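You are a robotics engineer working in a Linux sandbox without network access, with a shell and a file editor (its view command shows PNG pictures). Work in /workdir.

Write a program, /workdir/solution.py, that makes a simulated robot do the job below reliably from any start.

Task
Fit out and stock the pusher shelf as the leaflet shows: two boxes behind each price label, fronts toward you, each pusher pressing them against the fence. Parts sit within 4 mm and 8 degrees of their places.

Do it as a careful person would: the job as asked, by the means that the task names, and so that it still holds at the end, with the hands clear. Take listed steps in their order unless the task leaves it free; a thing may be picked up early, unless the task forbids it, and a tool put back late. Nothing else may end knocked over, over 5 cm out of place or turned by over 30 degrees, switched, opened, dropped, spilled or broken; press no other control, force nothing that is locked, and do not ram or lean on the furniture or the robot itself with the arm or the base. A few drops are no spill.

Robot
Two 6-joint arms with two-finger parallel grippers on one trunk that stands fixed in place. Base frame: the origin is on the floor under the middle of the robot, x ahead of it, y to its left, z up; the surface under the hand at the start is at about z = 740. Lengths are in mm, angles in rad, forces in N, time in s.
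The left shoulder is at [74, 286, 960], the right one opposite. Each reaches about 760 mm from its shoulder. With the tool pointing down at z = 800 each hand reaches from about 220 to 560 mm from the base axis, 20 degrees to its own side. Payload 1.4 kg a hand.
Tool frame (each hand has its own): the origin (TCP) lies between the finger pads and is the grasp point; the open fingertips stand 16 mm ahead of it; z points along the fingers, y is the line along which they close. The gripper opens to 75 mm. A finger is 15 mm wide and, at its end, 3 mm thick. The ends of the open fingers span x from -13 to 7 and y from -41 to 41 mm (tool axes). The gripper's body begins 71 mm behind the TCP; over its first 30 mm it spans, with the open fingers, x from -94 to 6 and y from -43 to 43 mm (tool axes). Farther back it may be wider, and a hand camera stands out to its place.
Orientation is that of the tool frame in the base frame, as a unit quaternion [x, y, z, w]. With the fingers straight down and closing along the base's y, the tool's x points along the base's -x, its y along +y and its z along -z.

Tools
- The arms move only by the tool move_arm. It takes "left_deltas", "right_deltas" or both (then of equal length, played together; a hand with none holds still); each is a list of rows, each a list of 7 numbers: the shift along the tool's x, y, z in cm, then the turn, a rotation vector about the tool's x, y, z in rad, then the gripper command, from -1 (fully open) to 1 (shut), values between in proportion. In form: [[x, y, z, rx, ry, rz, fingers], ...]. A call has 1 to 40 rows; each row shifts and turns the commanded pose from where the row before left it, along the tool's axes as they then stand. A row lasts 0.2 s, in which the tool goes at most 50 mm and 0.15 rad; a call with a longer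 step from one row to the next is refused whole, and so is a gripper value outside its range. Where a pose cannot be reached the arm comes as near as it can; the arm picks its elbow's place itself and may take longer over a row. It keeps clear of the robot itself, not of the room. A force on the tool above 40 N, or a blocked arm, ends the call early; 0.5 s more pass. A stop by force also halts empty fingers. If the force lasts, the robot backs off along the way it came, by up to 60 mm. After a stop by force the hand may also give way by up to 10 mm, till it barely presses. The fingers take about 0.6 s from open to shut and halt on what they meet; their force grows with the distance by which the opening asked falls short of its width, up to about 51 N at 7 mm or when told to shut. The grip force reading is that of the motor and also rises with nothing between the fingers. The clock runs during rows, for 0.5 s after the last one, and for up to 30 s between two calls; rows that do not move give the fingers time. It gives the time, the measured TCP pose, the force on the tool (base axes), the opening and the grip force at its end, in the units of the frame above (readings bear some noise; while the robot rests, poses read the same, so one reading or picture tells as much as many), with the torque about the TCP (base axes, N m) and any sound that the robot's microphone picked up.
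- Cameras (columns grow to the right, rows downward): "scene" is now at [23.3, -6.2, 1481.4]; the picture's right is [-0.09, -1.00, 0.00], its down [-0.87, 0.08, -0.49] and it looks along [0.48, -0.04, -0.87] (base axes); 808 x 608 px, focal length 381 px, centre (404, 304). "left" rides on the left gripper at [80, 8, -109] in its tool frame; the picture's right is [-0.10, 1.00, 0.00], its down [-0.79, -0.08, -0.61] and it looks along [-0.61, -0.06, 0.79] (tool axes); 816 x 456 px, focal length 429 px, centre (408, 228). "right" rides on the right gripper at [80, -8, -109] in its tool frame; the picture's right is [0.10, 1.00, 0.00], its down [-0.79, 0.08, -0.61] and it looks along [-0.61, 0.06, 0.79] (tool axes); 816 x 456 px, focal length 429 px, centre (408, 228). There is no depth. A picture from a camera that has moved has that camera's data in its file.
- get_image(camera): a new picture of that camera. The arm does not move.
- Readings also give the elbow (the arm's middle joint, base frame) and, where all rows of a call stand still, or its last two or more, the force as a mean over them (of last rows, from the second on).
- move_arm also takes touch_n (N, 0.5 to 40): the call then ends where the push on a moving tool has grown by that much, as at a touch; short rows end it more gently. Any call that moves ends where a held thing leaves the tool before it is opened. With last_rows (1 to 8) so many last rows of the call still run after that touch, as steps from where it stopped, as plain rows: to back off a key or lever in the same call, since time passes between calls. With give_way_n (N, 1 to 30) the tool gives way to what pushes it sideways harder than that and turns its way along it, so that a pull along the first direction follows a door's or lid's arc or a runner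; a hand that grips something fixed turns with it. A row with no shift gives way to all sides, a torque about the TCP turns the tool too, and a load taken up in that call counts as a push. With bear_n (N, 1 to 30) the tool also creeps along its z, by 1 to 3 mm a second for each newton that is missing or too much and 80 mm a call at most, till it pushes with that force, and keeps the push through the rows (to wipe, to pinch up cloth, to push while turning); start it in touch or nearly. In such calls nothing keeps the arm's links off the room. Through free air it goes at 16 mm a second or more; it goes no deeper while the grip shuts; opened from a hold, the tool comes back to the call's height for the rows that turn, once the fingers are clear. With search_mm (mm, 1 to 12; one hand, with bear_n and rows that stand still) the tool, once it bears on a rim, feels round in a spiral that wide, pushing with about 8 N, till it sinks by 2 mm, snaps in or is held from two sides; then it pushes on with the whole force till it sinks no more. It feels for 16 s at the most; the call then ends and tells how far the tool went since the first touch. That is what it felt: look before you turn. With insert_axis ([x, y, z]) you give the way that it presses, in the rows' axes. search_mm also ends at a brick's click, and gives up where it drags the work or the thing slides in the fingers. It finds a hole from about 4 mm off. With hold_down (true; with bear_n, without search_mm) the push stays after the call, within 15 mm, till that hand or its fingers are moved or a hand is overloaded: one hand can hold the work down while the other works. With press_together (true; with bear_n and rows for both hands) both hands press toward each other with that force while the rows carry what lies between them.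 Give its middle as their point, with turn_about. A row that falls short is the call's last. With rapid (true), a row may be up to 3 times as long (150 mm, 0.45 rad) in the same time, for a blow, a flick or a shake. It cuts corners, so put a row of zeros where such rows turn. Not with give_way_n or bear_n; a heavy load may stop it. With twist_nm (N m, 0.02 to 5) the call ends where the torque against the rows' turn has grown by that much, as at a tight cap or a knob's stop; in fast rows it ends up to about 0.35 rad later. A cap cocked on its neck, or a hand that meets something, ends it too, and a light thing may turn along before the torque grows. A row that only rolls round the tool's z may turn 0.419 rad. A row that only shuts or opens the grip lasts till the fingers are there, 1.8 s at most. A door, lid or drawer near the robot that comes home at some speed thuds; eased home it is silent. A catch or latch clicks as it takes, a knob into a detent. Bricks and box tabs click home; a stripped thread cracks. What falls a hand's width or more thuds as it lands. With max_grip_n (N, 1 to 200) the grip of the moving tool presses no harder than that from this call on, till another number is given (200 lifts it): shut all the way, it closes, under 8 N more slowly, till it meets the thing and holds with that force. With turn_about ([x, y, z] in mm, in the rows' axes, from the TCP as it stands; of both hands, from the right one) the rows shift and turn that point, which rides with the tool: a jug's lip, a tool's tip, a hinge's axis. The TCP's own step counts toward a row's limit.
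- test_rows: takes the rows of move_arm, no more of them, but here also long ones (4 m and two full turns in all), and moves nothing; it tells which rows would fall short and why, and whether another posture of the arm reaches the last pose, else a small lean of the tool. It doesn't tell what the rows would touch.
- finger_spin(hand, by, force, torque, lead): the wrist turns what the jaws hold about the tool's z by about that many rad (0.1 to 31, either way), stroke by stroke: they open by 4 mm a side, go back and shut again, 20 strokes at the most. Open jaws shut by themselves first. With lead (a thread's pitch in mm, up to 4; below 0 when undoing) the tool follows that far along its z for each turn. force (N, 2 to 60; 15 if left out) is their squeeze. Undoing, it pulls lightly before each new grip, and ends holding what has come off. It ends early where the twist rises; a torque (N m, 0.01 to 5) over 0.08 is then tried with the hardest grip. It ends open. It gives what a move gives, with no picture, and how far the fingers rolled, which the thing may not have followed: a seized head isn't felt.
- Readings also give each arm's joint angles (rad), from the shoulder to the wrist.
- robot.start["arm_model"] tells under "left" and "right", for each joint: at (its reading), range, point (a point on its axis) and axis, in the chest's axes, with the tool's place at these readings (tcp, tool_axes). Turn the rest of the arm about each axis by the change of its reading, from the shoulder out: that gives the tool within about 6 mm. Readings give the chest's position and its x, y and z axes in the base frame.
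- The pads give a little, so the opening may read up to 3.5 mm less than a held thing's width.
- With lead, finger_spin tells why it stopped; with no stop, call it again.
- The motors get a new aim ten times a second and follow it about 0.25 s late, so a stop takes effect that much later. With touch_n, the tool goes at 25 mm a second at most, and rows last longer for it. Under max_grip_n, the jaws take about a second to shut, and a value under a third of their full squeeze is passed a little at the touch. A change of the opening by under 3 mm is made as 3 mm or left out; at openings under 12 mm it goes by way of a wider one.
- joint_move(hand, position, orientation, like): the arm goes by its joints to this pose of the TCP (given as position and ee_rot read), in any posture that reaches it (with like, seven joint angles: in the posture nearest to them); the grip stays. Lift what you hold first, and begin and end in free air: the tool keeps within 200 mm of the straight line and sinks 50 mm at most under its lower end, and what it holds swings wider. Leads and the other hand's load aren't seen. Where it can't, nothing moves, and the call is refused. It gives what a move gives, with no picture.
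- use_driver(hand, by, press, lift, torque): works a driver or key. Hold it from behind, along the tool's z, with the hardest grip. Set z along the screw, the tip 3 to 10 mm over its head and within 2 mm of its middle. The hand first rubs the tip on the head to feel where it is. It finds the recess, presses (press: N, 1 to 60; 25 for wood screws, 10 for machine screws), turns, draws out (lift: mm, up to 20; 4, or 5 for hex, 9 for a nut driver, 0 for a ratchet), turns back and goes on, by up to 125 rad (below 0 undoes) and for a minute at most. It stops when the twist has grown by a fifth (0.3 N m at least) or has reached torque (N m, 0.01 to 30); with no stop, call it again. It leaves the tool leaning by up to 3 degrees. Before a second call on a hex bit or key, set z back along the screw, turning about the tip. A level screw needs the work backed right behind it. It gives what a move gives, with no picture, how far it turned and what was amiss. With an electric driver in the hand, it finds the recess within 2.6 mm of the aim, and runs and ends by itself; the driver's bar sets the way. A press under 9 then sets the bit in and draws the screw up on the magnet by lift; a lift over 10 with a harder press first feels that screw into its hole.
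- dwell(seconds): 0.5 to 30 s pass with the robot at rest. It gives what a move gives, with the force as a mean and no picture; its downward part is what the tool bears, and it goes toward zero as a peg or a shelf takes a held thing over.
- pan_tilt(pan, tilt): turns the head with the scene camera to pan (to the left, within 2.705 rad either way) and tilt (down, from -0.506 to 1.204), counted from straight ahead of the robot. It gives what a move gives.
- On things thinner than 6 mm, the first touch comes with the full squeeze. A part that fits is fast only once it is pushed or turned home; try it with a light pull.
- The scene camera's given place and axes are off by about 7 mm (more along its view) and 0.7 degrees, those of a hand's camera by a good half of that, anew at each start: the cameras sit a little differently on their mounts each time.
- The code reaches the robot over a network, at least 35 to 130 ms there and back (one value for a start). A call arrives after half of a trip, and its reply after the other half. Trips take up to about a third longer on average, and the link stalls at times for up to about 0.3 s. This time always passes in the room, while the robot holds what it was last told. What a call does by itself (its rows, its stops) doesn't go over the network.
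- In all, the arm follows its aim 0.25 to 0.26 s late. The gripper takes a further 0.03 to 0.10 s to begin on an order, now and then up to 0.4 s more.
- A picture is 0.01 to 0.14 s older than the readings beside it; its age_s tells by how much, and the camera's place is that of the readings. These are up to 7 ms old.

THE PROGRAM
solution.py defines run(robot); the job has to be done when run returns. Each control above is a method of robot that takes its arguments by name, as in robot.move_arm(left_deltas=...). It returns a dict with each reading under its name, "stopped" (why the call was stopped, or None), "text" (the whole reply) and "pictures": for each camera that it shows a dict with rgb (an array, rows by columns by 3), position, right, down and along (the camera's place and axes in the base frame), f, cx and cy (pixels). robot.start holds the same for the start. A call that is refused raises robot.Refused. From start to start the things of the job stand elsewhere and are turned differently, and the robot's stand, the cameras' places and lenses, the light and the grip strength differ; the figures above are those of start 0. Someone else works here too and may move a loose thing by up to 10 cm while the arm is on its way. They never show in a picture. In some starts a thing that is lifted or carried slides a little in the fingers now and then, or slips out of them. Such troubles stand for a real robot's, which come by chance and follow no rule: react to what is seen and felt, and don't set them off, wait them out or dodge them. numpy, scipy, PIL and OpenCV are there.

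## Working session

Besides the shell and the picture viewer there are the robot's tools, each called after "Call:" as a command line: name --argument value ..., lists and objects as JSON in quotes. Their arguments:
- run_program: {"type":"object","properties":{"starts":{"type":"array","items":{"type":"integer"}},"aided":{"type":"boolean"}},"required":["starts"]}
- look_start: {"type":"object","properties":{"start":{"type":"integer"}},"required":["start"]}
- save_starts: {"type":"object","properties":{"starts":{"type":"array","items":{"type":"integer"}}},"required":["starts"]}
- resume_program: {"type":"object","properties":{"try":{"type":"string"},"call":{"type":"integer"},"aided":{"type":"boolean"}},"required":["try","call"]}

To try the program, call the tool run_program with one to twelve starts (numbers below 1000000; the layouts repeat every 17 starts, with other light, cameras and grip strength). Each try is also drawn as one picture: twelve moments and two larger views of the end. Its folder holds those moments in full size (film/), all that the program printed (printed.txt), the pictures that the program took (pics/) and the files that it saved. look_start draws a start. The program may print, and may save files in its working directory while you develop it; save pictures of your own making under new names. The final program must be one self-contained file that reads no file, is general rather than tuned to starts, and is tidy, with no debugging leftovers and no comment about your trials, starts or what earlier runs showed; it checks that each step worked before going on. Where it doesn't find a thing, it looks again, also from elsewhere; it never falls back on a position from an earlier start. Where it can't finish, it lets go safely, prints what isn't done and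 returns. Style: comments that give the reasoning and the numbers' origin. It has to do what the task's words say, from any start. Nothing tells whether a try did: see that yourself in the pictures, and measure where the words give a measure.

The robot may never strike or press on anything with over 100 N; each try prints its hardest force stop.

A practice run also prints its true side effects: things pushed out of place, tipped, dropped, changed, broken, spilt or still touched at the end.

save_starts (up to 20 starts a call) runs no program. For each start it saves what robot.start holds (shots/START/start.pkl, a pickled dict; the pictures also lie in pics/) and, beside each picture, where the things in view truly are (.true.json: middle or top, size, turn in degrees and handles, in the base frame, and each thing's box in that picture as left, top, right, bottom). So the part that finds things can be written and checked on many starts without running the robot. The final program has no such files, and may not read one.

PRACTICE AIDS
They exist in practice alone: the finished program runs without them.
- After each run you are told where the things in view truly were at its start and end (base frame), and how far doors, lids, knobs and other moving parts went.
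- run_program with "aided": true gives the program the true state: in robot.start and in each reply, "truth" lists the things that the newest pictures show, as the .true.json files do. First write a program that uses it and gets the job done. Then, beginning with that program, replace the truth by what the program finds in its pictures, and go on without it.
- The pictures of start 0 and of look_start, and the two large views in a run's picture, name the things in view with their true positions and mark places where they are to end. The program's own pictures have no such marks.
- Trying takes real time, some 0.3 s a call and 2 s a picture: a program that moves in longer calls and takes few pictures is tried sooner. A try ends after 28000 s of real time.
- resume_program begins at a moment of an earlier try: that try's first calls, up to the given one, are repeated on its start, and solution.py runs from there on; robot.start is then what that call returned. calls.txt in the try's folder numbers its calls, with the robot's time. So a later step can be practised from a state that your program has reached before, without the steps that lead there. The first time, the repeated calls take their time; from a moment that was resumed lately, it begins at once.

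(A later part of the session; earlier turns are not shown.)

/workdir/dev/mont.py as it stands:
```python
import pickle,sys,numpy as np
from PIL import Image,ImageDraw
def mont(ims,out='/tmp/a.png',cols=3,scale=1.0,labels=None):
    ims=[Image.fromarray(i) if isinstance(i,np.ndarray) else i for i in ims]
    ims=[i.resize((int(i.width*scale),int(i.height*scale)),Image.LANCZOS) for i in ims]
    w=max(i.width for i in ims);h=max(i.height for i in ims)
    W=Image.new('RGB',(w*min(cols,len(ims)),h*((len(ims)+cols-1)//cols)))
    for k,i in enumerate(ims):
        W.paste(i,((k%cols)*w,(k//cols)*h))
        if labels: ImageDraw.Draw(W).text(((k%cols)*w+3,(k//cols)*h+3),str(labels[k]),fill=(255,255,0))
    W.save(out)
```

```bash
cd /workdir && cat src/f_finding.py; cat src/b_shapes.py
```

```text
# ------------------------------------------------------------------ finding things

KIT = {"strip": 1, "rose": 2, "tea": 2, "plaster": 2, "fence": 1, "divider": 4}    # plainest first
FOUND = 0.38                                    # real things rate 0.42 to 0.8, clutter up to 0.36
UNMOVED = 0.1                                   # bonus of the place at which a thing was before

# Logarithms of red and of blue over green, measured against the table's colour.
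TINTS = {"grey": (0, 0), "shelf": (-0.055, 0.08), "fence": (-0.07, 0.02), "pusher": (0.66, -0.9),
         "rose": (0.19, 0.1), "tea": (-0.155, -0.21), "plaster": (-0.13, 0.17), "strip": (-0.7, -0.88)}


def tint(rgb):
    log = np.log(np.maximum(rgb, 3))
    return log[..., [0, 2]] - log[..., 1:2]


@functools.cache
def edge_samples(kind):
    """Points on a shape's edges, with the edge's direction and the normals of the two faces that
    meet there. Short edges get more than their share, since they tell where a long thing ends."""
    rows = []
    for solid in SHAPES[kind].solids:
        part = Shape([solid])
        for a, b in part.corners[part.edges]:
            faces = part.planes[np.abs(part.planes @ np.c_[np.r_[a, 1], np.r_[b, 1]]).max(1) < 1e-3, :3]
            count = int(np.sqrt(np.linalg.norm(b - a)) / 1.6)
            rows += [(a + (b - a) * (k + 0.5) / count, b - a, *faces[:2]) for k in range(count)]
    return tuple(np.array(column, np.float32) for column in zip(*rows))


class Finder:
    """Searches a picture, of about 2 mm a pixel, for things that stand on the table."""

    def __init__(self, view):
        self.view, self.field = view, view.edge_field(0.8)
        view.hidden[[0, -1]] = view.hidden[:, [0, -1]] = True   # stands for all outside the picture
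        self.grid = np.indices(view.size).T.reshape(-1, 2)
        x, y, _ = view.on_level(self.grid, TABLE).T
        ahead = (np.abs(x - 480) < 220) & (np.abs(y) < 500) & ~view.hidden.ravel()     # mostly table
        tints = tint(cv2.GaussianBlur(view.image, (0, 0), 0.8))
        tints -= np.median(tints.reshape(-1, 2)[ahead], 0)
        nearest = np.argmin([((tints - np.float32(t)) ** 2).sum(-1) for t in TINTS.values()], 0)
        self.tinted = {kind: (nearest == k) & ~view.hidden for k, kind in enumerate(TINTS)}
        self.tinted["divider"] = self.tinted["leaflet"] = nearest <= 2

    def lookup(self, image, uv):
        u, v = np.moveaxis((uv + 0.5).astype(int).clip(0, self.view.size - 1), -1, 0)
        return image[v, u]

    def colour_share(self, kind, poses, taken):
        """How much of a thing has its colour at each pose. Dividers are as grey as the table; for
        them the table beside the foot is looked at too, which rules out the table's edge and legs."""
        across, up = {"fence": ([0], [0.6]), "divider": ([-2.5, 0, 2.5], [0, 1])}.get(kind, ([-0.6, 0.6], [1]))
        points = block(np.linspace(-0.9, 0.9, 7), across, up) * SHAPES[kind].high
        uv = self.view.pixels(put_all(poses, points))
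        shown = ~self.lookup(self.view.hidden, uv)
        right = self.lookup(self.tinted[kind] | (taken & (kind == "divider")), uv)
        return (right & shown).sum(1) / np.maximum(shown.sum(1), 0.7 * len(points))

    def edge_share(self, kind, poses, taken):
        """How well a thing's edges show at each pose, leaving out the pixels already taken."""
        X, along, *faces = edge_samples(kind)
        M = (inv(self.view.T) @ poses).astype(np.float32)
        P, along = put_all(M, X), along @ np.swapaxes(M[:, :3, :3], 1, 2)
        eye = inv(M)[:, :3, 3]
        facing = np.maximum(*(eye @ n.T - (n * X).sum(1) for n in faces)) > 0
        flat = P[..., :2] / np.maximum(P[..., 2:], 1)
        uv, tangent = self.view.centre + self.view.f * flat, along[..., :2] - flat * along[..., 2:]
        strength = -(self.lookup(self.field, uv) * doubled(tangent)).sum(-1) / ((tangent ** 2).sum(-1) + 1)
        counted = facing & ~self.lookup(taken, uv)
        return (strength * counted).sum(1) / np.maximum(counted.sum(1), 0.7 * facing.sum(1))

    def proposals(self, kind, taken, inside):
        """Poses at which an edge in the picture is the middle of one of the thing's top edges."""
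        shape = SHAPES[kind]
        near = cv2.dilate(self.tinted[kind].astype(np.uint8), np.ones((5, 5))) > 0
        at = self.grid[((np.linalg.norm(self.field, axis=2) > 0.3) & near & ~taken).ravel()]
        angle = np.arctan2(*self.lookup(self.field, at).T[::-1]) / 2
        a, b = (self.view.on_level(at + k * np.c_[-np.sin(angle), np.cos(angle)], TABLE + shape.high[2])
                for k in (0, 1))
        lines = standing(a[:, 0], a[:, 1], np.arctan2(*(b - a).T[1::-1]) % np.pi - np.pi)[inside(a)]
        sides = shape.corners[shape.corners[:, 2] == shape.high[2], 1]
        offsets = (sides.min(), sides.max()) if np.ptp(sides) > 5 else [sides.mean()]
        return np.vstack([lines @ turn(2, k * 3.5 / shape.high[0]) @ shift(y=-offset)
                          for k in range(-3, 4) for offset in offsets])

    def rate(self, thing, known, taken):
        """Fit a thing to the picture, and rate it by its edges and its colour."""
        view, camera = self.view, (self.view.T, self.view.C)
        thing.C, view.C = spread((6, 3, 0), (0, 0, 3)), spread(0.3, 0.05)
        match = fit(view, [thing], known + [thing], (2, 1.2, 0.7))[0][0]
        view.T, view.C = camera
        edges, colour = (share(thing.kind, thing.T[None], taken)[0] for share in (self.edge_share, self.colour_share))
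        return np.sqrt(max(match * edges * colour, 0))

    def search(self, kind, known, inside, earlier=()):
        """The rating of the best place for one more thing of this kind, and the thing there.
        `inside` tells at which points it may stand. One of the `earlier` things may come back,
        with a bonus for being where it was."""
        view, tips = self.view, np.outer([-1, 1], [SHAPES[kind].high[0], 0, 0])
        taken = view.hidden | view.cover(solids_of(known), 1)
        poses = self.proposals(kind, taken, inside)
        colours = self.colour_share(kind, poses, taken)
        poses, colours = poses[colours > 0.4], colours[colours > 0.4]
        scores = colours ** 2 * np.concatenate([self.edge_share(kind, part, taken)
                                                for part in np.array_split(poses, len(poses) // 3000 + 1)])
        found = [(self.rate(Thing(kind, old.T), known, taken) + UNMOVED, old) for old in earlier]
        for _ in range(min(len(poses), 6)):
            thing = Thing(kind, poses[scores.argmax()])
            scores[np.abs(put_all(poses, tips) - put(thing.T, tips)).max((1, 2)) < 9] = -1
            found.append((self.rate(thing, known, taken), thing))
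        return max(found, key=lambda rated: rated[0], default=(0.0, None))

    def shelf(self):
        """The shelf, from its three orange pushers, or None. A wooden floor has their colour too."""
        _, _, stats, centres = cv2.connectedComponentsWithStats(
            cv2.morphologyEx(self.tinted["pusher"].astype(np.uint8), cv2.MORPH_OPEN, np.ones((5, 5))))
        points = self.view.on_level(centres[1:][np.argsort(-stats[1:, cv2.CC_STAT_AREA])], TABLE + 58)
        points = points[(np.abs(points[:, :2] - [480, 0]) < [230, 450]).all(1)][:12]
        ys = np.array(list(LANES.values()))
        for left, middle, right in itertools.permutations(points, 3):
            T = standing(*middle[:2], np.arctan2(*(left - right)[1::-1]) - np.pi / 2) @ shift(-PUSHER_X, -ys[1])
            if np.abs(put(T, block([PUSHER_X], ys, [58])) - [left, middle, right]).max() < 12:
                shelf = Thing("shelf", T)
                if locate(self.view, shelf, [shelf], 12, 3)[0] > 0.45:
                    return Thing("shelf", shelf.T)
        return None

    def pusher_travel(self, rest):
        """How far back a pusher stands from its pose at rest, or None if it is hidden. Seen from
        the front, the top of its plate is the last orange along its track."""
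        travels = np.arange(-10, PUSHER_LOCK + 20)
        tops = put_all(rest @ shift(travels), block([0], (-10, 0, 10), [SHAPES["pusher"].high[2]]))
        orange = self.lookup(self.tinted["pusher"], self.view.pixels(tops)).mean(1) > 0.5
        return float(np.clip(travels[orange].max() - 3, 0, PUSHER_LOCK)) if orange.sum() > 1 else None


def facing(view, thing, things):
    """1 if the thing's front is where its pose has it, -1 if opposite, 0 if this picture can't tell."""
    def shown(points):
        points = put(thing.T, points)
        uv = view.pixels(points)
        seen = view.shows(uv) & (view.cast(uv, things)[0] > put(inv(view.T), points)[:, 2] - 2)
        return sample(view.image, uv), seen

    if thing.kind == "strip":
        # Three white labels lie on its green front, one before each lane. They fade at a glancing angle.
        eye = put(inv(thing.T), view.T[:3, 3])
        side = np.sign(eye[1])
        x = side * (np.array(list(LANES.values()))[:, None] + np.linspace(-16, 16, 9)).ravel()
        (label, a), (green, b) = (shown(block(x + d, [side * thing.shape.high[1]], (10, 14, 18))) for d in (0, side * 50))
        if abs(eye[1]) < 0.3 * np.linalg.norm(eye) or (a & b).sum() < 20:
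            return 0
        whiter = (tint(label) - tint(green))[a & b, 1].mean()
        return -side if whiter > 0.3 else side if whiter < 0.1 else 0
    # The name on a box's lid is printed 3.5 mm behind the middle, in letters 7 to 10 mm high.
    x = np.linspace(-0.65, 0.65, 40) * thing.shape.high[0]
    (back, a), (front, b) = (shown(block(x, s * np.arange(2.5, 8), [thing.shape.high[2]])) for s in (1, -1))
    if (a & b).sum() < 60:
        return 0
    darker = np.log(front[a & b].mean() / back[a & b].mean())
    return np.sign(darker) if abs(darker) > 0.06 else 0


def seating(view, thing, things, rim):
    """1 if a part sits in the seat that its pose gives, -1 if an end is still up on the rim (the
    pose then follows it), 0 if this picture can't tell."""
    seat, camera, results = thing.T, (view.T, view.C), []
    for a, b in itertools.product((0, rim), repeat=2):
        view.T, view.C = camera
        thing.T = seat @ shift(z=(a + b) / 2) @ turn(1, (a - b) / (2 * thing.shape.high[0]))
        thing.C = spread((2, 0.7, 0.7), (1, 0.2, 0.3))
        match, count = fit(view, [thing], things, (2, 1.2, 0.7))
        results.append((match[0] * (count[0] > 60), thing.T))
    view.T, view.C = camera
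    seated, raised = results[0], max(results[1:], key=lambda r: r[0])
    note("   seating", np.array([r[0] for r in results]))
    sure = abs(seated[0] - raised[0]) > 0.08 and max(seated[0], raised[0]) > 0.45
    thing.T = raised[1] if sure and raised[0] > seated[0] else seat
    return np.sign(seated[0] - raised[0]) * sure


class World:
    """What is known of the things on the table."""

    def __init__(self, finder):
        self.shelf = finder.shelf()
        check(self.shelf, "the shelf is not in sight")
        self.pushers, self.parts = {lane: Thing("pusher", self.pusher_at(lane, 0)) for lane in LANES}, []
        rating, self.leaflet = finder.search("leaflet", [self.shelf], lambda p: self.within(p, 250, 550, 300))
        check(rating > FOUND, "the leaflet is not in sight")
        self.ground = put(self.shelf.T, self.shelf.shape.corners)[:, :2]    # points known to lie on the table

    @property
    def things(self):
        return [self.shelf, self.leaflet, *self.pushers.values(), *self.parts]

    def solids(self, without=None):
        return STAND + solids_of(t for t in self.things if t is not without)

    def within(self, points, near, far, aside):
        x, y, _ = put(inv(self.shelf.T), points).T
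        return (near < x) & (x < far) & (np.abs(y) < aside)

    def travel(self, lane):
        """How far a lane's pusher stands back from its rest."""
        return (inv(self.shelf.T) @ self.pushers[lane].T)[0, 3] - PUSHER_X

    def pusher_at(self, lane, travel):
        return self.shelf.T @ shift(PUSHER_X + travel, LANES[lane])

    def boxes_in(self, lane):
        """The boxes that stand in a lane, from the back to the front."""
        return sorted((t for t in self.parts if t.home and t.kind == lane), key=lambda t: -t.T[0, 3])

    def close_up(self, lane):
        """Move a lane's boxes as far forward as its pusher must have pushed them."""
        limit = PUSHER_X + self.travel(lane) + SHAPES["pusher"].low[0]
        for box in self.boxes_in(lane):
            x, y = (inv(self.shelf.T) @ box.T)[:2, 3]
            if x > limit - box.shape.high[1]:
                x = limit - box.shape.high[1]
                box.T = self.shelf.T @ standing(x, y, -np.pi / 2, DECK)
            limit = x - box.shape.high[1]

    def missing(self):
        return list((collections.Counter(KIT) - collections.Counter(t.kind for t in self.parts)).elements())

    def refine(self, view, used, wanted=None, reach=9):
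        """Fit the camera and these things together, the wanted one after a search within `reach`.
        Returns each thing's match and number of points."""
        before = {t: t.T for t in used}
        if wanted:
            locate(view, wanted, self.things, reach, reach / 2.5)
            before[wanted] = wanted.T if reach > 9 else before[wanted]
        for t in used:
            t.C = (None if t is self.shelf else spread((1.5, 0.3, 0), 0) if t.kind == "pusher" else
                   spread(1, (1.5, 0.3, 0.5)) if t.home else
                   spread((4, 4, 0), (0, 0, 2)) / (9 if t.inspected and t is not wanted else 1))
        found = dict(zip(used, zip(*fit(view, used, self.things, expected=before))))
        for t, (match, count) in found.items():
            # What sits in a seat or on a track is better known from that than from a picture.
            if t.kind == "pusher" or (t.home and t.kind not in LANES) or match < 0.34 or count < 30:
                t.T = before[t]
        return found

    def find_missing(self, finder, earlier=()):
        """Search a picture for the parts that are not accounted for."""
        for kind in self.missing():
            rating, thing = finder.search(kind, self.things, lambda p: self.within(p, -260, 320, 640),
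                                          [t for t in earlier if t.kind == kind and t not in self.parts])
            note("   found", kind, rating, thing in earlier)
            if rating > FOUND:
                self.parts.append(thing)

    def check_front(self, view, thing):
        """Turn a thing's pose round if its print shows it to be wrong. Returns what `facing` does."""
        sign = facing(view, thing, self.things) if thing.kind in PRINTED else 1
        if sign < 0:
            thing.T = thing.T @ turn(2, np.pi)
        return sign

    def survey(self, finder):
        """Bring everything up to date from a picture of the head camera."""
        earlier, self.parts = [t for t in self.parts if not t.home], [t for t in self.parts if t.home]
        for lane, pusher in self.pushers.items():
            travel = finder.pusher_travel(self.pusher_at(lane, 0))
            if travel is not None:
                pusher.T = self.pusher_at(lane, PUSHER_LOCK if travel > PUSHER_LOCK - 8 else travel * (travel > 8))
            self.close_up(lane)
        self.find_missing(finder, earlier)
        self.refine(finder.view, self.things)
        # What this picture doesn't show is still in the way until a closer look says otherwise.
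        for thing in earlier:
            if thing not in self.parts and thing.kind in self.missing():
                thing.inspected = False
                self.parts.append(thing)

    def note_ground(self, thing):
        ground = np.vstack([self.ground, put(thing.T, thing.shape.corners)[:, :2]])
        self.ground = ground[ConvexHull(ground).vertices]


# ------------------------------------------------------------------ shapes

def block(x, y, z):
    return np.array(list(itertools.product(x, y, z)), float)


def across(outline, y):
    """Prism from an outline in x and z."""
    return np.array([(x, side, z) for x, z in outline for side in y], float)


class Shape:
    """A union of convex solids, each given by its corners. Faces of one tint that lie flush
    show no edge between them."""

    def __init__(self, solids, tints=None):
        planes, first, edges, tint, count = [], [], [], [], 0
        for k, corners in enumerate(solids):
            faces = ConvexHull(corners).equations
            faces = faces[np.unique(faces.round(4) + 0.0, axis=0, return_index=True)[1]]
            on = (np.abs(corners @ faces[:, :3].T + faces[:, 3]) < 1e-3).astype(int)
            edges += list(np.argwhere(np.triu(on @ on.T >= 2, 1)) + count)
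            first.append(len(planes))
            planes += list(faces)
            tint += [tints[k] if tints else 0] * len(faces)
            count += len(corners)
        self.solids, self.corners = solids, np.vstack(solids)
        self.planes, self.first, self.edges, self.tint = map(np.array, (planes, first, edges, tint))
        spans = np.abs(np.diff(self.corners[self.edges], axis=1)[:, 0])
        self.lengthwise = spans[:, 0] > 0.9 * np.linalg.norm(spans, axis=1)
        self.owner = np.searchsorted(self.first, np.arange(len(planes)), "right") - 1
        self.low, self.high = self.corners.min(0), self.corners.max(0)

    def hit(self, origin, rays):
        """How far along each ray the shape is met (inf: not at all), and on which face."""
        depth, face = np.full(len(rays), np.inf), np.zeros(len(rays), int)
        a, b = ((bound - origin) / (rays + 1e-12) for bound in (self.low - 1, self.high + 1))
        near = np.nonzero(np.minimum(a, b).max(1) < np.maximum(a, b).min(1))[0]
        if len(near):
            slope = rays[near] @ self.planes[:, :3].T + 1e-12
            reach = -(self.planes[:, :3] @ origin + self.planes[:, 3]) / slope
            inward = np.where(slope < 0, reach, -np.inf)
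            enter = np.maximum.reduceat(inward, self.first, 1)
            leave = np.minimum.reduceat(np.where(slope > 0, reach, np.inf), self.first, 1)
            enter[(enter > leave) | (enter < 0)] = np.inf
            depth[near] = enter.min(1)
            face[near] = np.where(self.owner == enter.argmin(1)[:, None], inward, -np.inf).argmax(1)
        return depth, face


# The kit's measures come from fitting these shapes to close pictures from all sides.
# Shelf axes: x away from the robot, y to the left, the origin on the table.
FLOOR, DECK = 10.0, 22.0                        # heights of the slots' floor and of the lanes
POCKET_X, POCKET_YS = 74, (163, 37, -89, -163)
FENCE_X, RIB_X = -19.2, -41.15
FENCE_FACE = FENCE_X + 1.8                      # where the boxes' fronts end up
LANES = {"rose": 100, "tea": -26, "plaster": -126}   # as the price labels read from the left
PRINTED = ("strip", *LANES)                     # the things that have a front
PUSHER_X, PUSHER_LOCK = -7.65, 134.5            # its plate at rest, and its way to the lock


def shelf_shape():
    wide, high = (-179.2, 179.2), (FLOOR, DECK)
    solids = [block((-48, 166.7), wide, (0, FLOOR)),
              block((RIB_X - 1, RIB_X + 1), (-160, 160), (FLOOR, 26.8))]
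    solids += [block(x, wide, high) for x in ((-31.2, -26.4), (-12, -9.1), (156.7, 166.7))]
    solids += [block((-26.4, -12), (170.6 * s, 179.2 * s), high) for s in (-1, 1)]
    rims = [wide[1]] + [y + 9.4 * s for y in POCKET_YS for s in (1, -1)] + [wide[0]]
    solids += [block((-9.1, 156.7), rims[k:k + 2], high) for k in range(0, 10, 2)]
    tracks = [block((-7, 153.7), (y - 5.9, y + 5.9), (DECK - 1, DECK + 0.05)) for y in LANES.values()]
    return Shape(solids + tracks, [0] * len(solids) + [1] * 3)


def pusher_shape():
    angles = (np.arange(8) + 0.5) * np.pi / 4
    spring = across(np.c_[15.45 + 12.1 * np.cos(angles), 39.5 + 12.1 * np.sin(angles)], (-10, 10))
    return Shape([block((-2.35, 2.35), (-21.4, 21.4), (23, 93.7)),
                  block((2.35, 31.35), (-15.9, 15.9), (23, 26.8)), spring], [0, 0, 1])


def slab(length, thickness, z):
    return block((-length / 2, length / 2), (-thickness / 2, thickness / 2), z)


# Loose things stand on z = 0 with their length along x; a printed front faces their -y.
SHAPES = {
    "shelf": shelf_shape(),
    "pusher": pusher_shape(),
    "leaflet": Shape([np.array([(x, y + back, z) for x in (-211, 211) for back in (0, 1)
                                for y, z in ((-84.4, 1), (66, 263))], float)]),
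    "divider": Shape([slab(163, 16, (0, 12)),
                      across([(-80, 12), (80, 12), (80, 50), (66, 66), (-66, 66), (-80, 50)],
                             (-1.45, 1.45))]),
    "fence": Shape([slab(340, 12, (0, 12)), slab(340, 3.6, (12, 46))]),
    "strip": Shape([slab(328, 10.8, (0, 30))]),
    "rose": Shape([slab(118, 42, (0, 82))]),
    "tea": Shape([slab(118, 42, (0, 82))]),
    "plaster": Shape([slab(66, 40, (0, 90))]),
}

# Sections of a finger from the tip up: z, x range, y range outward from the pad's tip.
FINGER = [(14.8, (-5.6, 6.5), (0, 2.8)), (-12.1, (-29.3, 6.6), (0.8, 7.5)),
          (-48, (-52, 6.8), (1.9, 22.3)), (-63, (-92, 6.8), (2.3, 22.5))]


def finger_solids(opening):
    solids = []
    for s in (-1, 1):
        rings = [block(x, s * (opening / 2 + np.array(y)), [z]) for z, x, y in FINGER]
        solids += [np.vstack(rings[k:k + 2]) for k in range(3)]
    return solids


def hand_solids(opening):
    """Fingers, their slides, the gripper's body, its motor and the camera on its stick."""
    half = opening / 2 + 23
    return finger_solids(opening) + [
        block((-94, 7), (-half, half), (-72, -54)), block((-94, 6), (-43, 43), (-101, -71)),
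        block((-78, -10), (-34, 34), (-170, -101)), block((-10, 75), (-14, 14), (-128, -112)),
        block((68, 108), (-24, 24), (-140, -98))]


class Thing:
    """A shape at a pose T. C is the covariance of a twist in its own axes; None: it is fixed."""

    def __init__(self, kind, T, C=None, shape=None):
        self.kind, self.T, self.C, self.shape = kind, T, C, shape or SHAPES[kind]
        self.home = None                        # the step that has put it in its place
        self.inspected = False                  # whether a hand's camera has confirmed place and front
```

```bash
cd /workdir && sed -n 340,352p runs/023_start75/calls.txt | cut -c1-260; cat dev/log.py | head -120; ls runs/023_start75 | head -20; ls runs/023_start75/pics | wc -l
```

```text
340 545.4 s move_arm
341 546.1 s move_arm
342 547.3 s move_arm
343 548.0 s move_arm
344 548.8 s move_arm
345 549.5 s move_arm
346 550.3 s move_arm
347 556.1 s move_arm
348 557.0 s move_arm
349 557.8 s move_arm
350 559.0 s move_arm
351 559.9 s move_arm
352 561.4 s move_arm

# ---- logging for practice runs
LOG = open("log.txt", "w", buffering=1)
LOOKS = open("looks.pkl", "wb")
def note(*a):
    if a[0] == "   bias": SPY.bias_pic = SPY.pics
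    if a[0] == "   found" and a[2] > 0.5: return
    print(f"[{SPY.calls} {SPY.clock:.0f}]", *[np.round(x, 2) if isinstance(x, (float, np.ndarray)) else x for x in a], file=LOG)

class Spy:
    """Counts calls and keeps the last truth."""
    def __init__(s, robot):
        s.robot, s.start, s.Refused = robot, robot.start, robot.Refused
        s.pics = s.bias_pic = 0
        s.calls, s.clock, s.truth, s.frame = 0, 0, robot.start.get("truth"), None
    def __getattr__(s, name):
        def call(**k):
            r = getattr(s.robot, name)(**k)
            s.calls += 1; s.clock = r.get("clock", s.clock)
            if name == "get_image": s.truth = r.get("truth"); s.pics += 1
            said = [l for l in r["text"].split("\n") if l and not l.startswith(("left_", "right_", "chest", "head", "clock", "left joints", "right joints", "stops so far"))]
            if name != "get_image" and (said or r["stopped"]): note("   SAID", r["stopped"], said)
            return r
        return call

def true_of(thing, beyond=0):
    c = [t for t in SPY.truth or [] if KINDS.get(t["name"]) == thing.kind]
    if not c: return None
    T = SPY.frame @ thing.T
    mid = put(T, (thing.shape.low + thing.shape.high) / 2)
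    t = min(c, key=lambda t: np.linalg.norm(np.array(t["centre"]) - mid))
    yaw = t["yaw"] + (90 if thing.kind == "divider" else 0) - yaw_of(T) / DEG
    yaw = (yaw + 180) % 360 - 180 if thing.kind in PRINTED and thing.inspected else (yaw + 90) % 180 - 90
    tilt = np.degrees(np.arccos(min(1, T[2, 2]))); d = (np.array(t['centre']) - mid) @ T[:3, :3]
    if max(np.abs(d).max(), abs(yaw)) < beyond: return None
    return f"true-est {d.round(1)} dyaw {yaw:.1f} tilt {t['tilt']} (est {tilt:.0f})"

def keep(view, world, flip):
    Image.fromarray(overlay(view, world.things, k=1, flip=flip)).save(f"o{SPY.calls:04d}.jpg", quality=88)

_sight = Worker.sight
def sight(self, arm, wanted=None, reach=9):
    x0 = arm.T
    w = self.world; before = [(t.kind, t.T, t.home, t.inspected) for t in w.things]; state = {k: v for k, v in arm.__dict__.items() if k not in ("robot", "held", "mishaps", "likeness")}
    view = _sight(self, arm, wanted, reach)
    pickle.dump(dict(call=SPY.calls, pic=SPY.pics, before=before, after=[t.T for t in w.things], arm=state, T=view.T, C=view.C, truth=SPY.truth, frame=SPY.frame, reach=reach, bias_pic=SPY.bias_pic,
                     wanted=w.things.index(wanted) if wanted else None, held=w.things.index(arm.held) if arm.held else None), LOOKS); LOOKS.flush()
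    t = wanted or arm.held
    note("  look", arm.name[0], " ".join(f"{k.kind[:2]}{m:.2f}/{c}" for k, (m, c) in view.found.items() if c > 15), "corr", tw(inv(x0) @ arm.T), true_of(t) if t else "", f"w={arm.opening}")
    keep(view, self.world, True)
    return view
Worker.sight = sight

_survey = Job.survey
def survey(self):
    view = _survey(self)
    w = self.world
    if SPY.truth:
        if SPY.frame is None:
            # rigid map from my world frame to the true one, from the parts
            A = np.array([t.T[:2, 3] for t in w.parts]); tr = true_things(SPY.truth)
            B = np.array([min((u for u in tr if u.kind == t.kind), key=lambda u: np.linalg.norm(u.T[:2, 3] - t.T[:2, 3])).T[:2, 3] for t in w.parts])
            a, b = A - A.mean(0), B - B.mean(0); yaw = np.arctan2((a[:, 0] * b[:, 1] - a[:, 1] * b[:, 0]).sum(), (a * b).sum())
            S = shift(*B.mean(0)) @ turn(2, yaw) @ shift(*-A.mean(0)) @ w.shelf.T
            S = standing(round((S[0, 3] - 6) / 50) * 50 + 6, round(S[1, 3] / 50) * 50, 0)
            SPY.frame = S @ inv(w.shelf.T); note("shelf", show(w.shelf.T), show(S))
        for t in SPY.truth:
            if t.get("tilt", 0) > 3 and t["name"] != "leaflet": note("TILTED", t)
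        for t in w.parts:
            s = true_of(t, 4)
            if s: note("  OFF", t.kind, t.home, s)
    note("survey: pushers", [round(w.travel(k), 1) for k in LANES], "missing", w.missing())
    keep(view, w, False)
    return view
Job.survey = survey

_run = run
def run(robot):
    global SPY
    SPY = Spy(robot); t0 = time.time()
    try:
        _run(SPY)
    finally:
        print("real", round(time.time() - t0), "cpu", round(time.process_time()), "calls", SPY.calls)

_work_note = note
def dump(job, name):
    w = job.world
    d = dict(arms=[{k: v for k, v in a.__dict__.items() if k not in ("robot", "held", "mishaps", "likeness")} for a in job.arms],
             shelf=w.shelf.T, leaflet=w.leaflet.T, pushers={k: p.T for k, p in w.pushers.items()}, ground=w.ground,
             parts=[(t.kind, t.T, t.home, t.inspected) for t in w.parts], frame=SPY.frame)
    pickle.dump(d, open(name, "wb"))
_survey2 = Job.survey
def survey2(self):
    view = _survey2(self)
    dump(self, f"s{SPY.calls:04d}.pkl")
    return view
Job.survey = survey2
calls.txt
film
film.png
log.txt
looks.pkl
o0006.jpg
o0011.jpg
o0014.jpg
o0020.jpg
o0023.jpg
o0026.jpg
o0033.jpg
o0036.jpg
o0039.jpg
o0042.jpg
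o0045.jpg
o0049.jpg
o0052.jpg
o0056.jpg
o0060.jpg
558
```

```bash
cd /workdir && cat src/d_arm.py
```

```text
# ------------------------------------------------------------------ the arms

class Trouble(Exception):
    """A step went wrong in a way that a fresh look and another try may mend."""


def check(condition, trouble):
    if not condition:
        raise Trouble(trouble)


class Arm:
    """One arm, steered by its true poses. Its errors are learnt with a Kalman filter: the seat of
    its base (6 numbers), joint offsets (6), sag per torque (6) and the camera's seat (6)."""

    SAG = np.array([0, 0.06, 0.12, 1.0, 1.0, 0]) * DEG          # usual values, per N m
    SCATTER = spread(0.5, 0.15)                                 # what the model leaves unexplained
    DRIFT = np.diag(np.r_[[0.4] * 3, np.zeros(6), [0.1 * DEG] * 3, np.zeros(12)] ** 2)   # with each swing

    def __init__(self, robot, name):
        self.robot, self.name, self.side = robot, name, SIDE[name]
        self.held, self.grip, self.likeness = None, None, None  # a thing, its pose in the tool, its looks
        self.gripped, self.release = 0.0, 0.0                   # the openings that hold it and let it go
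        self.swung = False                                      # whether it hangs loosely in the fingers
        self.load = 0.0                                         # kg
        self.mishaps = collections.Counter()                    # per grip, so that retries vary
        self.strain = np.zeros(6)                               # by how much moves have fallen short
        self.forget()
        self.take(robot.start)
        self.fingers = -1.0
        self.mount = inv(self.read) @ View(robot.start["pictures"][name]).given

    def forget(self):
        """Start from the errors that the robot's description leads one to expect."""
        self.calibrated = False
        self.x = np.r_[np.zeros(12), self.SAG, np.zeros(6)]
        self.P = np.diag(np.r_[[12] * 3, [0.7 * DEG] * 3, np.array([1, 1, 1, 3, 3, 3]) * DEG,
                               0.7 * self.SAG + 1e-5, 3, 3, 5, [0.3 * DEG] * 3] ** 2)

    def take(self, reply):
        """Note the readings. The joint angles tell the tool's turn more finely than ee_rot."""
        angles = np.delete(reply[self.name + "_joint angles"], 2)
        self.read = pose(reply[self.name + "_position"], links(self.side, angles)[3][:3, :3])
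        self.q = solve_joints(self.side, self.read)
        self.opening = reply[self.name + "_gripper_width"]
        self.force = np.array(reply[self.name + "_contact_force"])
        self.text, self.stopped = reply["text"], reply["stopped"]

    def base(self, x):
        seat = shift(60, 300 * self.side, 900)
        return seat @ twist(x[:6]) @ inv(seat)

    def joint_errors(self, q, x):
        return x[6:12] + x[12:18] * gravity_torques(self.side, q, self.load)

    def true_links(self, q, x=None):
        x = self.x if x is None else x
        return [self.base(x) @ T for T in links(self.side, q + self.joint_errors(q, x))]

    @property
    def T(self):
        """The tool's true pose."""
        return self.true_links(self.q)[3]

    @property
    def camera_seat(self):
        return self.mount @ twist(self.x[18:])

    def joints_for(self, T):
        """The readings at which the tool is truly at T."""
        q = solve_joints(self.side, inv(self.base(self.x)) @ T)
        return q - self.joint_errors(q - self.x[6:12], self.x)

    def room(self, T):
        return joint_room(self.joints_for(T))

    def solids(self):
        """Rough hulls of the whole arm, for masking it in pictures."""
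        *joints, tool = self.true_links(self.q)
        ball = block(*[(-48, 48)] * 3)
        balls = [put(T, ball) for T in joints + [tool @ shift(*-TCP)]]
        return ([np.vstack(balls[k:k + 2]) for k in range(3)]
                + [put(tool, s) for s in hand_solids(self.opening)])

    # ---- learning

    def camera_model(self, q):
        """The camera's true pose at these readings, and its slopes by the error numbers."""
        def camera(x):
            return self.true_links(q, x)[3] @ self.mount @ twist(x[18:])
        T = camera(self.x)
        return T, np.array([untwist(inv(T) @ camera(self.x + d)) for d in 1e-5 * np.eye(24)]).T * 1e5

    def look(self):
        """A hand picture, placed by what is known of the arm."""
        view = View(self.robot.get_image(camera=self.name)["pictures"][self.name])
        view.q = solve_joints(self.side, view.given @ inv(self.mount))
        view.T, slopes = self.camera_model(view.q)
        view.C = slopes @ self.P @ slopes.T + self.SCATTER
        view.expected = view.T, view.C
        tool = view.T @ inv(self.camera_seat)
        view.hidden = view.cover([put(tool, s) for s in hand_solids(self.opening)[:8]], 4)
        return view

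    def learn(self, view):
        """Take over what a fit against the shelf has told about the camera's pose."""
        T0, C0 = view.expected
        gain = self.P @ self.camera_model(view.q)[1].T @ np.linalg.inv(C0)
        self.x = self.x + gain @ untwist(inv(T0) @ view.T)
        self.P = self.P - gain @ (C0 - view.C) @ gain.T

    def find_fingers(self):
        """Learn the camera's seat from the fingers' outline. Returns how well that matched."""
        view = self.look()
        view.hidden[:] = False
        view.hidden[335:] = True                # below this row the slides join the outline
        # The fingers are the darkest thing in sight; clipping the rest removes its edges.
        view.T = self.camera_seat
        inside = view.cover(finger_solids(self.opening)) & ~view.hidden
        view.image = np.minimum(view.image, 1.7 * np.percentile(view.image[inside], 60))
        fingers = Thing("fingers", pose(), shape=Shape(finger_solids(self.opening)))
        T0, view.C = view.T, self.P[18:, 18:].copy()
        C0 = view.C
        for widths in ((20, 14, 10, 7, 5, 3), (2, 1.2, 0.7)):
            # Wide rounds only bring the outline near; the covariance must not hold them back.
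            view.C = C0 * (25 if widths[0] > 2 else 1)
            match = fit(view, [fingers], [fingers], widths, outline_only=True)[0][0]
        if match > 0.45:
            C = view.C + spread(0.2, 0.05)
            gain = self.P[:, 18:] @ np.linalg.inv(C0)
            self.x = self.x + gain @ untwist(inv(T0) @ view.T)
            self.P = self.P - gain @ (C0 - C) @ gain.T
        return match

    def hold(self, thing, grip, release):
        """Note that the fingers hold a thing at this pose in the tool, and how it looks there."""
        self.held, self.grip, self.release, self.gripped, self.swung = thing, grip, release, self.opening, False
        self.likeness = Likeness(self.look(), self.camera_seat, thing.shape, grip, self.opening)
        note("   bias", "opening", self.opening)

    def check_grip(self, view):
        """Follow a slide of the held thing, if it is larger than the scatter of what is seen."""
        likeness, seen = self.likeness.follow(view)
        corners = self.held.shape.corners
        moved = np.linalg.norm(put(seen, corners) - put(self.grip, corners), axis=1).max()
        note("   slide", tw(seen @ inv(self.likeness.grip))[[0, 2, 4]], moved, likeness)
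        if likeness > 0.3 and moved > (1.5 if self.held.kind in LANES else 0.035 * corners.max()):
            self.grip = seen
        self.swung |= likeness < 0.3 or abs(self.turned()) > 12 * DEG
        self.held.T = self.T @ self.grip

    def turned(self):
        """The angle by which the held thing has turned between the pads."""
        return untwist(self.grip @ inv(self.likeness.grip))[4]

    def tool_for(self, T):
        """The tool's pose that leaves the held thing at T. One that hangs loosely turns back by
        itself as it is set down."""
        return T @ inv(turn(1, -self.turned() * self.swung) @ self.grip)

    # ---- moving

    def rows_through(self, readings, step):
        """Rows that lead from the first reading through the others, at most `step` mm each."""
        rows, (at, *readings) = [], readings
        for T in readings:
            v = untwist(inv(at) @ T)
            n = int(max(np.linalg.norm(v[:3]) / step, np.linalg.norm(v[3:]) / 0.14)) + 1
            for k in range(n):
                along = twist(v * k / n)[:3, :3].T @ v[:3]
                rows.append([*(along / n / 10), *(v[3:] / n), self.fingers])
            at = T
        return rows

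    def play(self, rows, **options):
        rows = [[float(number) for number in row] for row in rows]
        for k in range(0, len(rows), 40):
            self.take(self.robot.move_arm(**{self.name + "_deltas": rows[k:k + 40]}, **options))
            if thing := self.held:
                thing.T = self.T @ self.grip
                if self.opening < 0.5 * self.gripped:
                    self.held, self.load = None, 0.0
                    thing.T = standing(*thing.T[:2, 3], yaw_of(thing.T))
                    thing.home, thing.inspected = None, False
                    raise Trouble(f"the {thing.kind} has slipped out of the fingers")
            if self.stopped:
                break
        return self.stopped

    def still(self, count=1):
        return [[0, 0, 0, 0, 0, 0, self.fingers]] * count

    def move(self, *poses, step=30, **options):
        """Straight moves through true poses. Returns why it stopped early, or None."""
        q = self.joints_for(np.array(poses))
        check(joint_room(q).min() > -0.02, "the way leads out of reach")
        readings = [self.read, *links(self.side, q)[3]]
        stopped = self.play(self.rows_through(readings, step), **options)
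        self.strain = np.zeros(6) if stopped else self.strain + untwist(inv(self.read) @ readings[-1])
        return stopped

    def relax(self):
        """Take back what the moves since the last `settle` have fallen short by, so that the tool
        no longer presses on what stopped it."""
        self.play(self.rows_through([self.read, self.read @ twist(-self.strain)], 10))
        self.strain = np.zeros(6)

    def swing(self, *postures):
        """Move evenly in the joints, which stays within their ranges. The arm trails its aim by a
        quarter of a second, so it waits two rows at each corner lest it cut it."""
        readings, q = [self.read], self.q
        self.P = self.P + self.DRIFT
        for goal in postures:
            between = q + (goal - q) * np.linspace(0, 1, 60)[:, None]
            T = links(self.side, between)[3]
            steps = [untwist(d) for d in inv(T[:-1]) @ T[1:]]
            rows = sum(max(np.linalg.norm(v[:3]) / 42, np.linalg.norm(v[3:]) / 0.125) for v in steps)
            n = int(rows) + 1
            readings += list(links(self.side, q + (goal - q) * np.r_[1:n + 1, n, n][:, None] / n)[3])
            q = goal
        return self.play(self.rows_through(readings[:-2], 49)) or self.rest()

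    def rest(self):
        """Wait until the tool stands still: after a swing the joints may still be catching up."""
        for _ in range(6):
            before = self.read
            if self.play(self.still()) or np.abs(self.read - before).max() < 0.5:
                break
            note("   RESTING", np.abs(self.read - before).max())
        return self.stopped

    def miss(self, T):
        """How far the tool is from T: mm and degrees."""
        v = untwist(inv(self.T) @ T)
        return np.linalg.norm(v[:3]), np.linalg.norm(v[3:]) / DEG

    def settle(self, T, mm=0.7, degrees=0.3, tries=4):
        """Friction leaves the tool short of its command; add the rest until it is there."""
        for _ in range(tries):
            if np.all(np.less(self.miss(T), (mm, degrees))) or self.move(T):
                break
        self.strain = np.zeros(6)

    def open_to(self, width, **options):
        self.fingers = float(np.clip(1 - width / 37.5, -1, 1))
        return self.play(self.still(2), **options)
```

```bash
cd /workdir && cat dev/pics.sh; dev/pics.sh 023_start75 'o03[1-5]*.jpg' 2 1; ls runs/023_start75/o03[1-5]*; sed -n 296,303p runs/023_start75/calls.txt
```

```text
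#!/bin/bash
# pics.sh [run dir or ''] glob [cols] [scale]
d=${1:-$(ls -d /workdir/runs/* | tail -1)}
cd $d; python3 -c "
import sys,glob;sys.path.insert(0,'/workdir/dev')
from mont import mont
from PIL import Image
f=sorted(sum((glob.glob(g) for g in '$2'.split()),[]));mont([Image.open(x).convert('RGB') for x in f],cols=${3:-2},scale=${4:-1},labels=f)"
runs/023_start75/o0310.jpg
runs/023_start75/o0330.jpg
runs/023_start75/o0334.jpg
runs/023_start75/o0339.jpg
runs/023_start75/o0357.jpg
296 491.2 s move_arm
297 492.0 s move_arm
298 492.8 s move_arm
299 493.5 s move_arm
300 494.7 s move_arm
301 495.6 s move_arm
302 495.7 s get_image
303 497.3 s move_armdev/pics.sh: line 4: cd: 023_start75: No such file or directory
Traceback (most recent call last):
  File "<string>", line 5, in <module>
    f=sorted(sum((glob.glob(g) for g in 'o03[1-5]*.jpg'.split()),[]));mont([Image.open(x).convert('RGB') for x in f],cols=2,scale=1,labels=f)
                                                                      ~~~~^^^^^^^^^^^^^^^^^^^^^^^^^^^^^^^^^^^^^^^^^^^^^^^^^^^^^^^^^^^^^^^^^^^
  File "/workdir/dev/mont.py", line 6, in mont
    w=max(i.width for i in ims);h=max(i.height for i in ims)
ValueError: max() iterable argument is empty
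```

View /tmp/a.png

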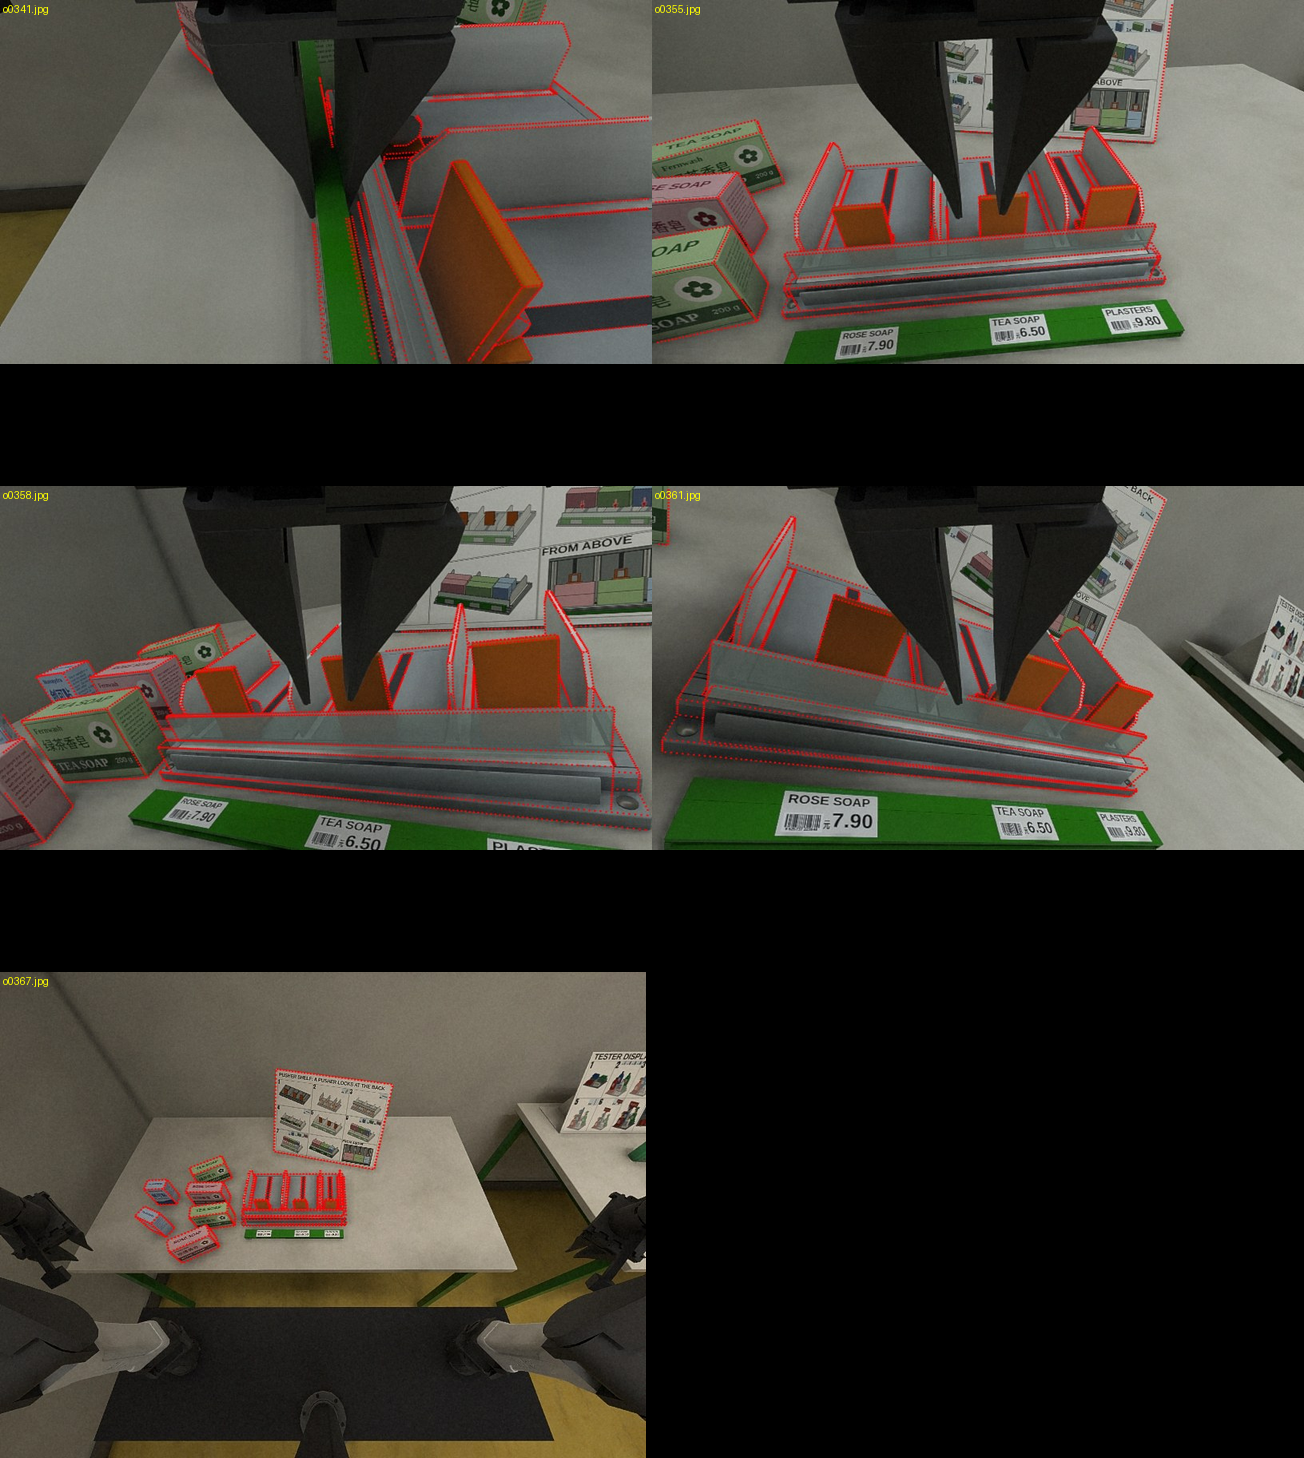

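```bash
cd /workdir && dev/pics.sh runs/023_start75 'o0310.jpg o033*.jpg' 2 0.8
```

```text
(no output)
```

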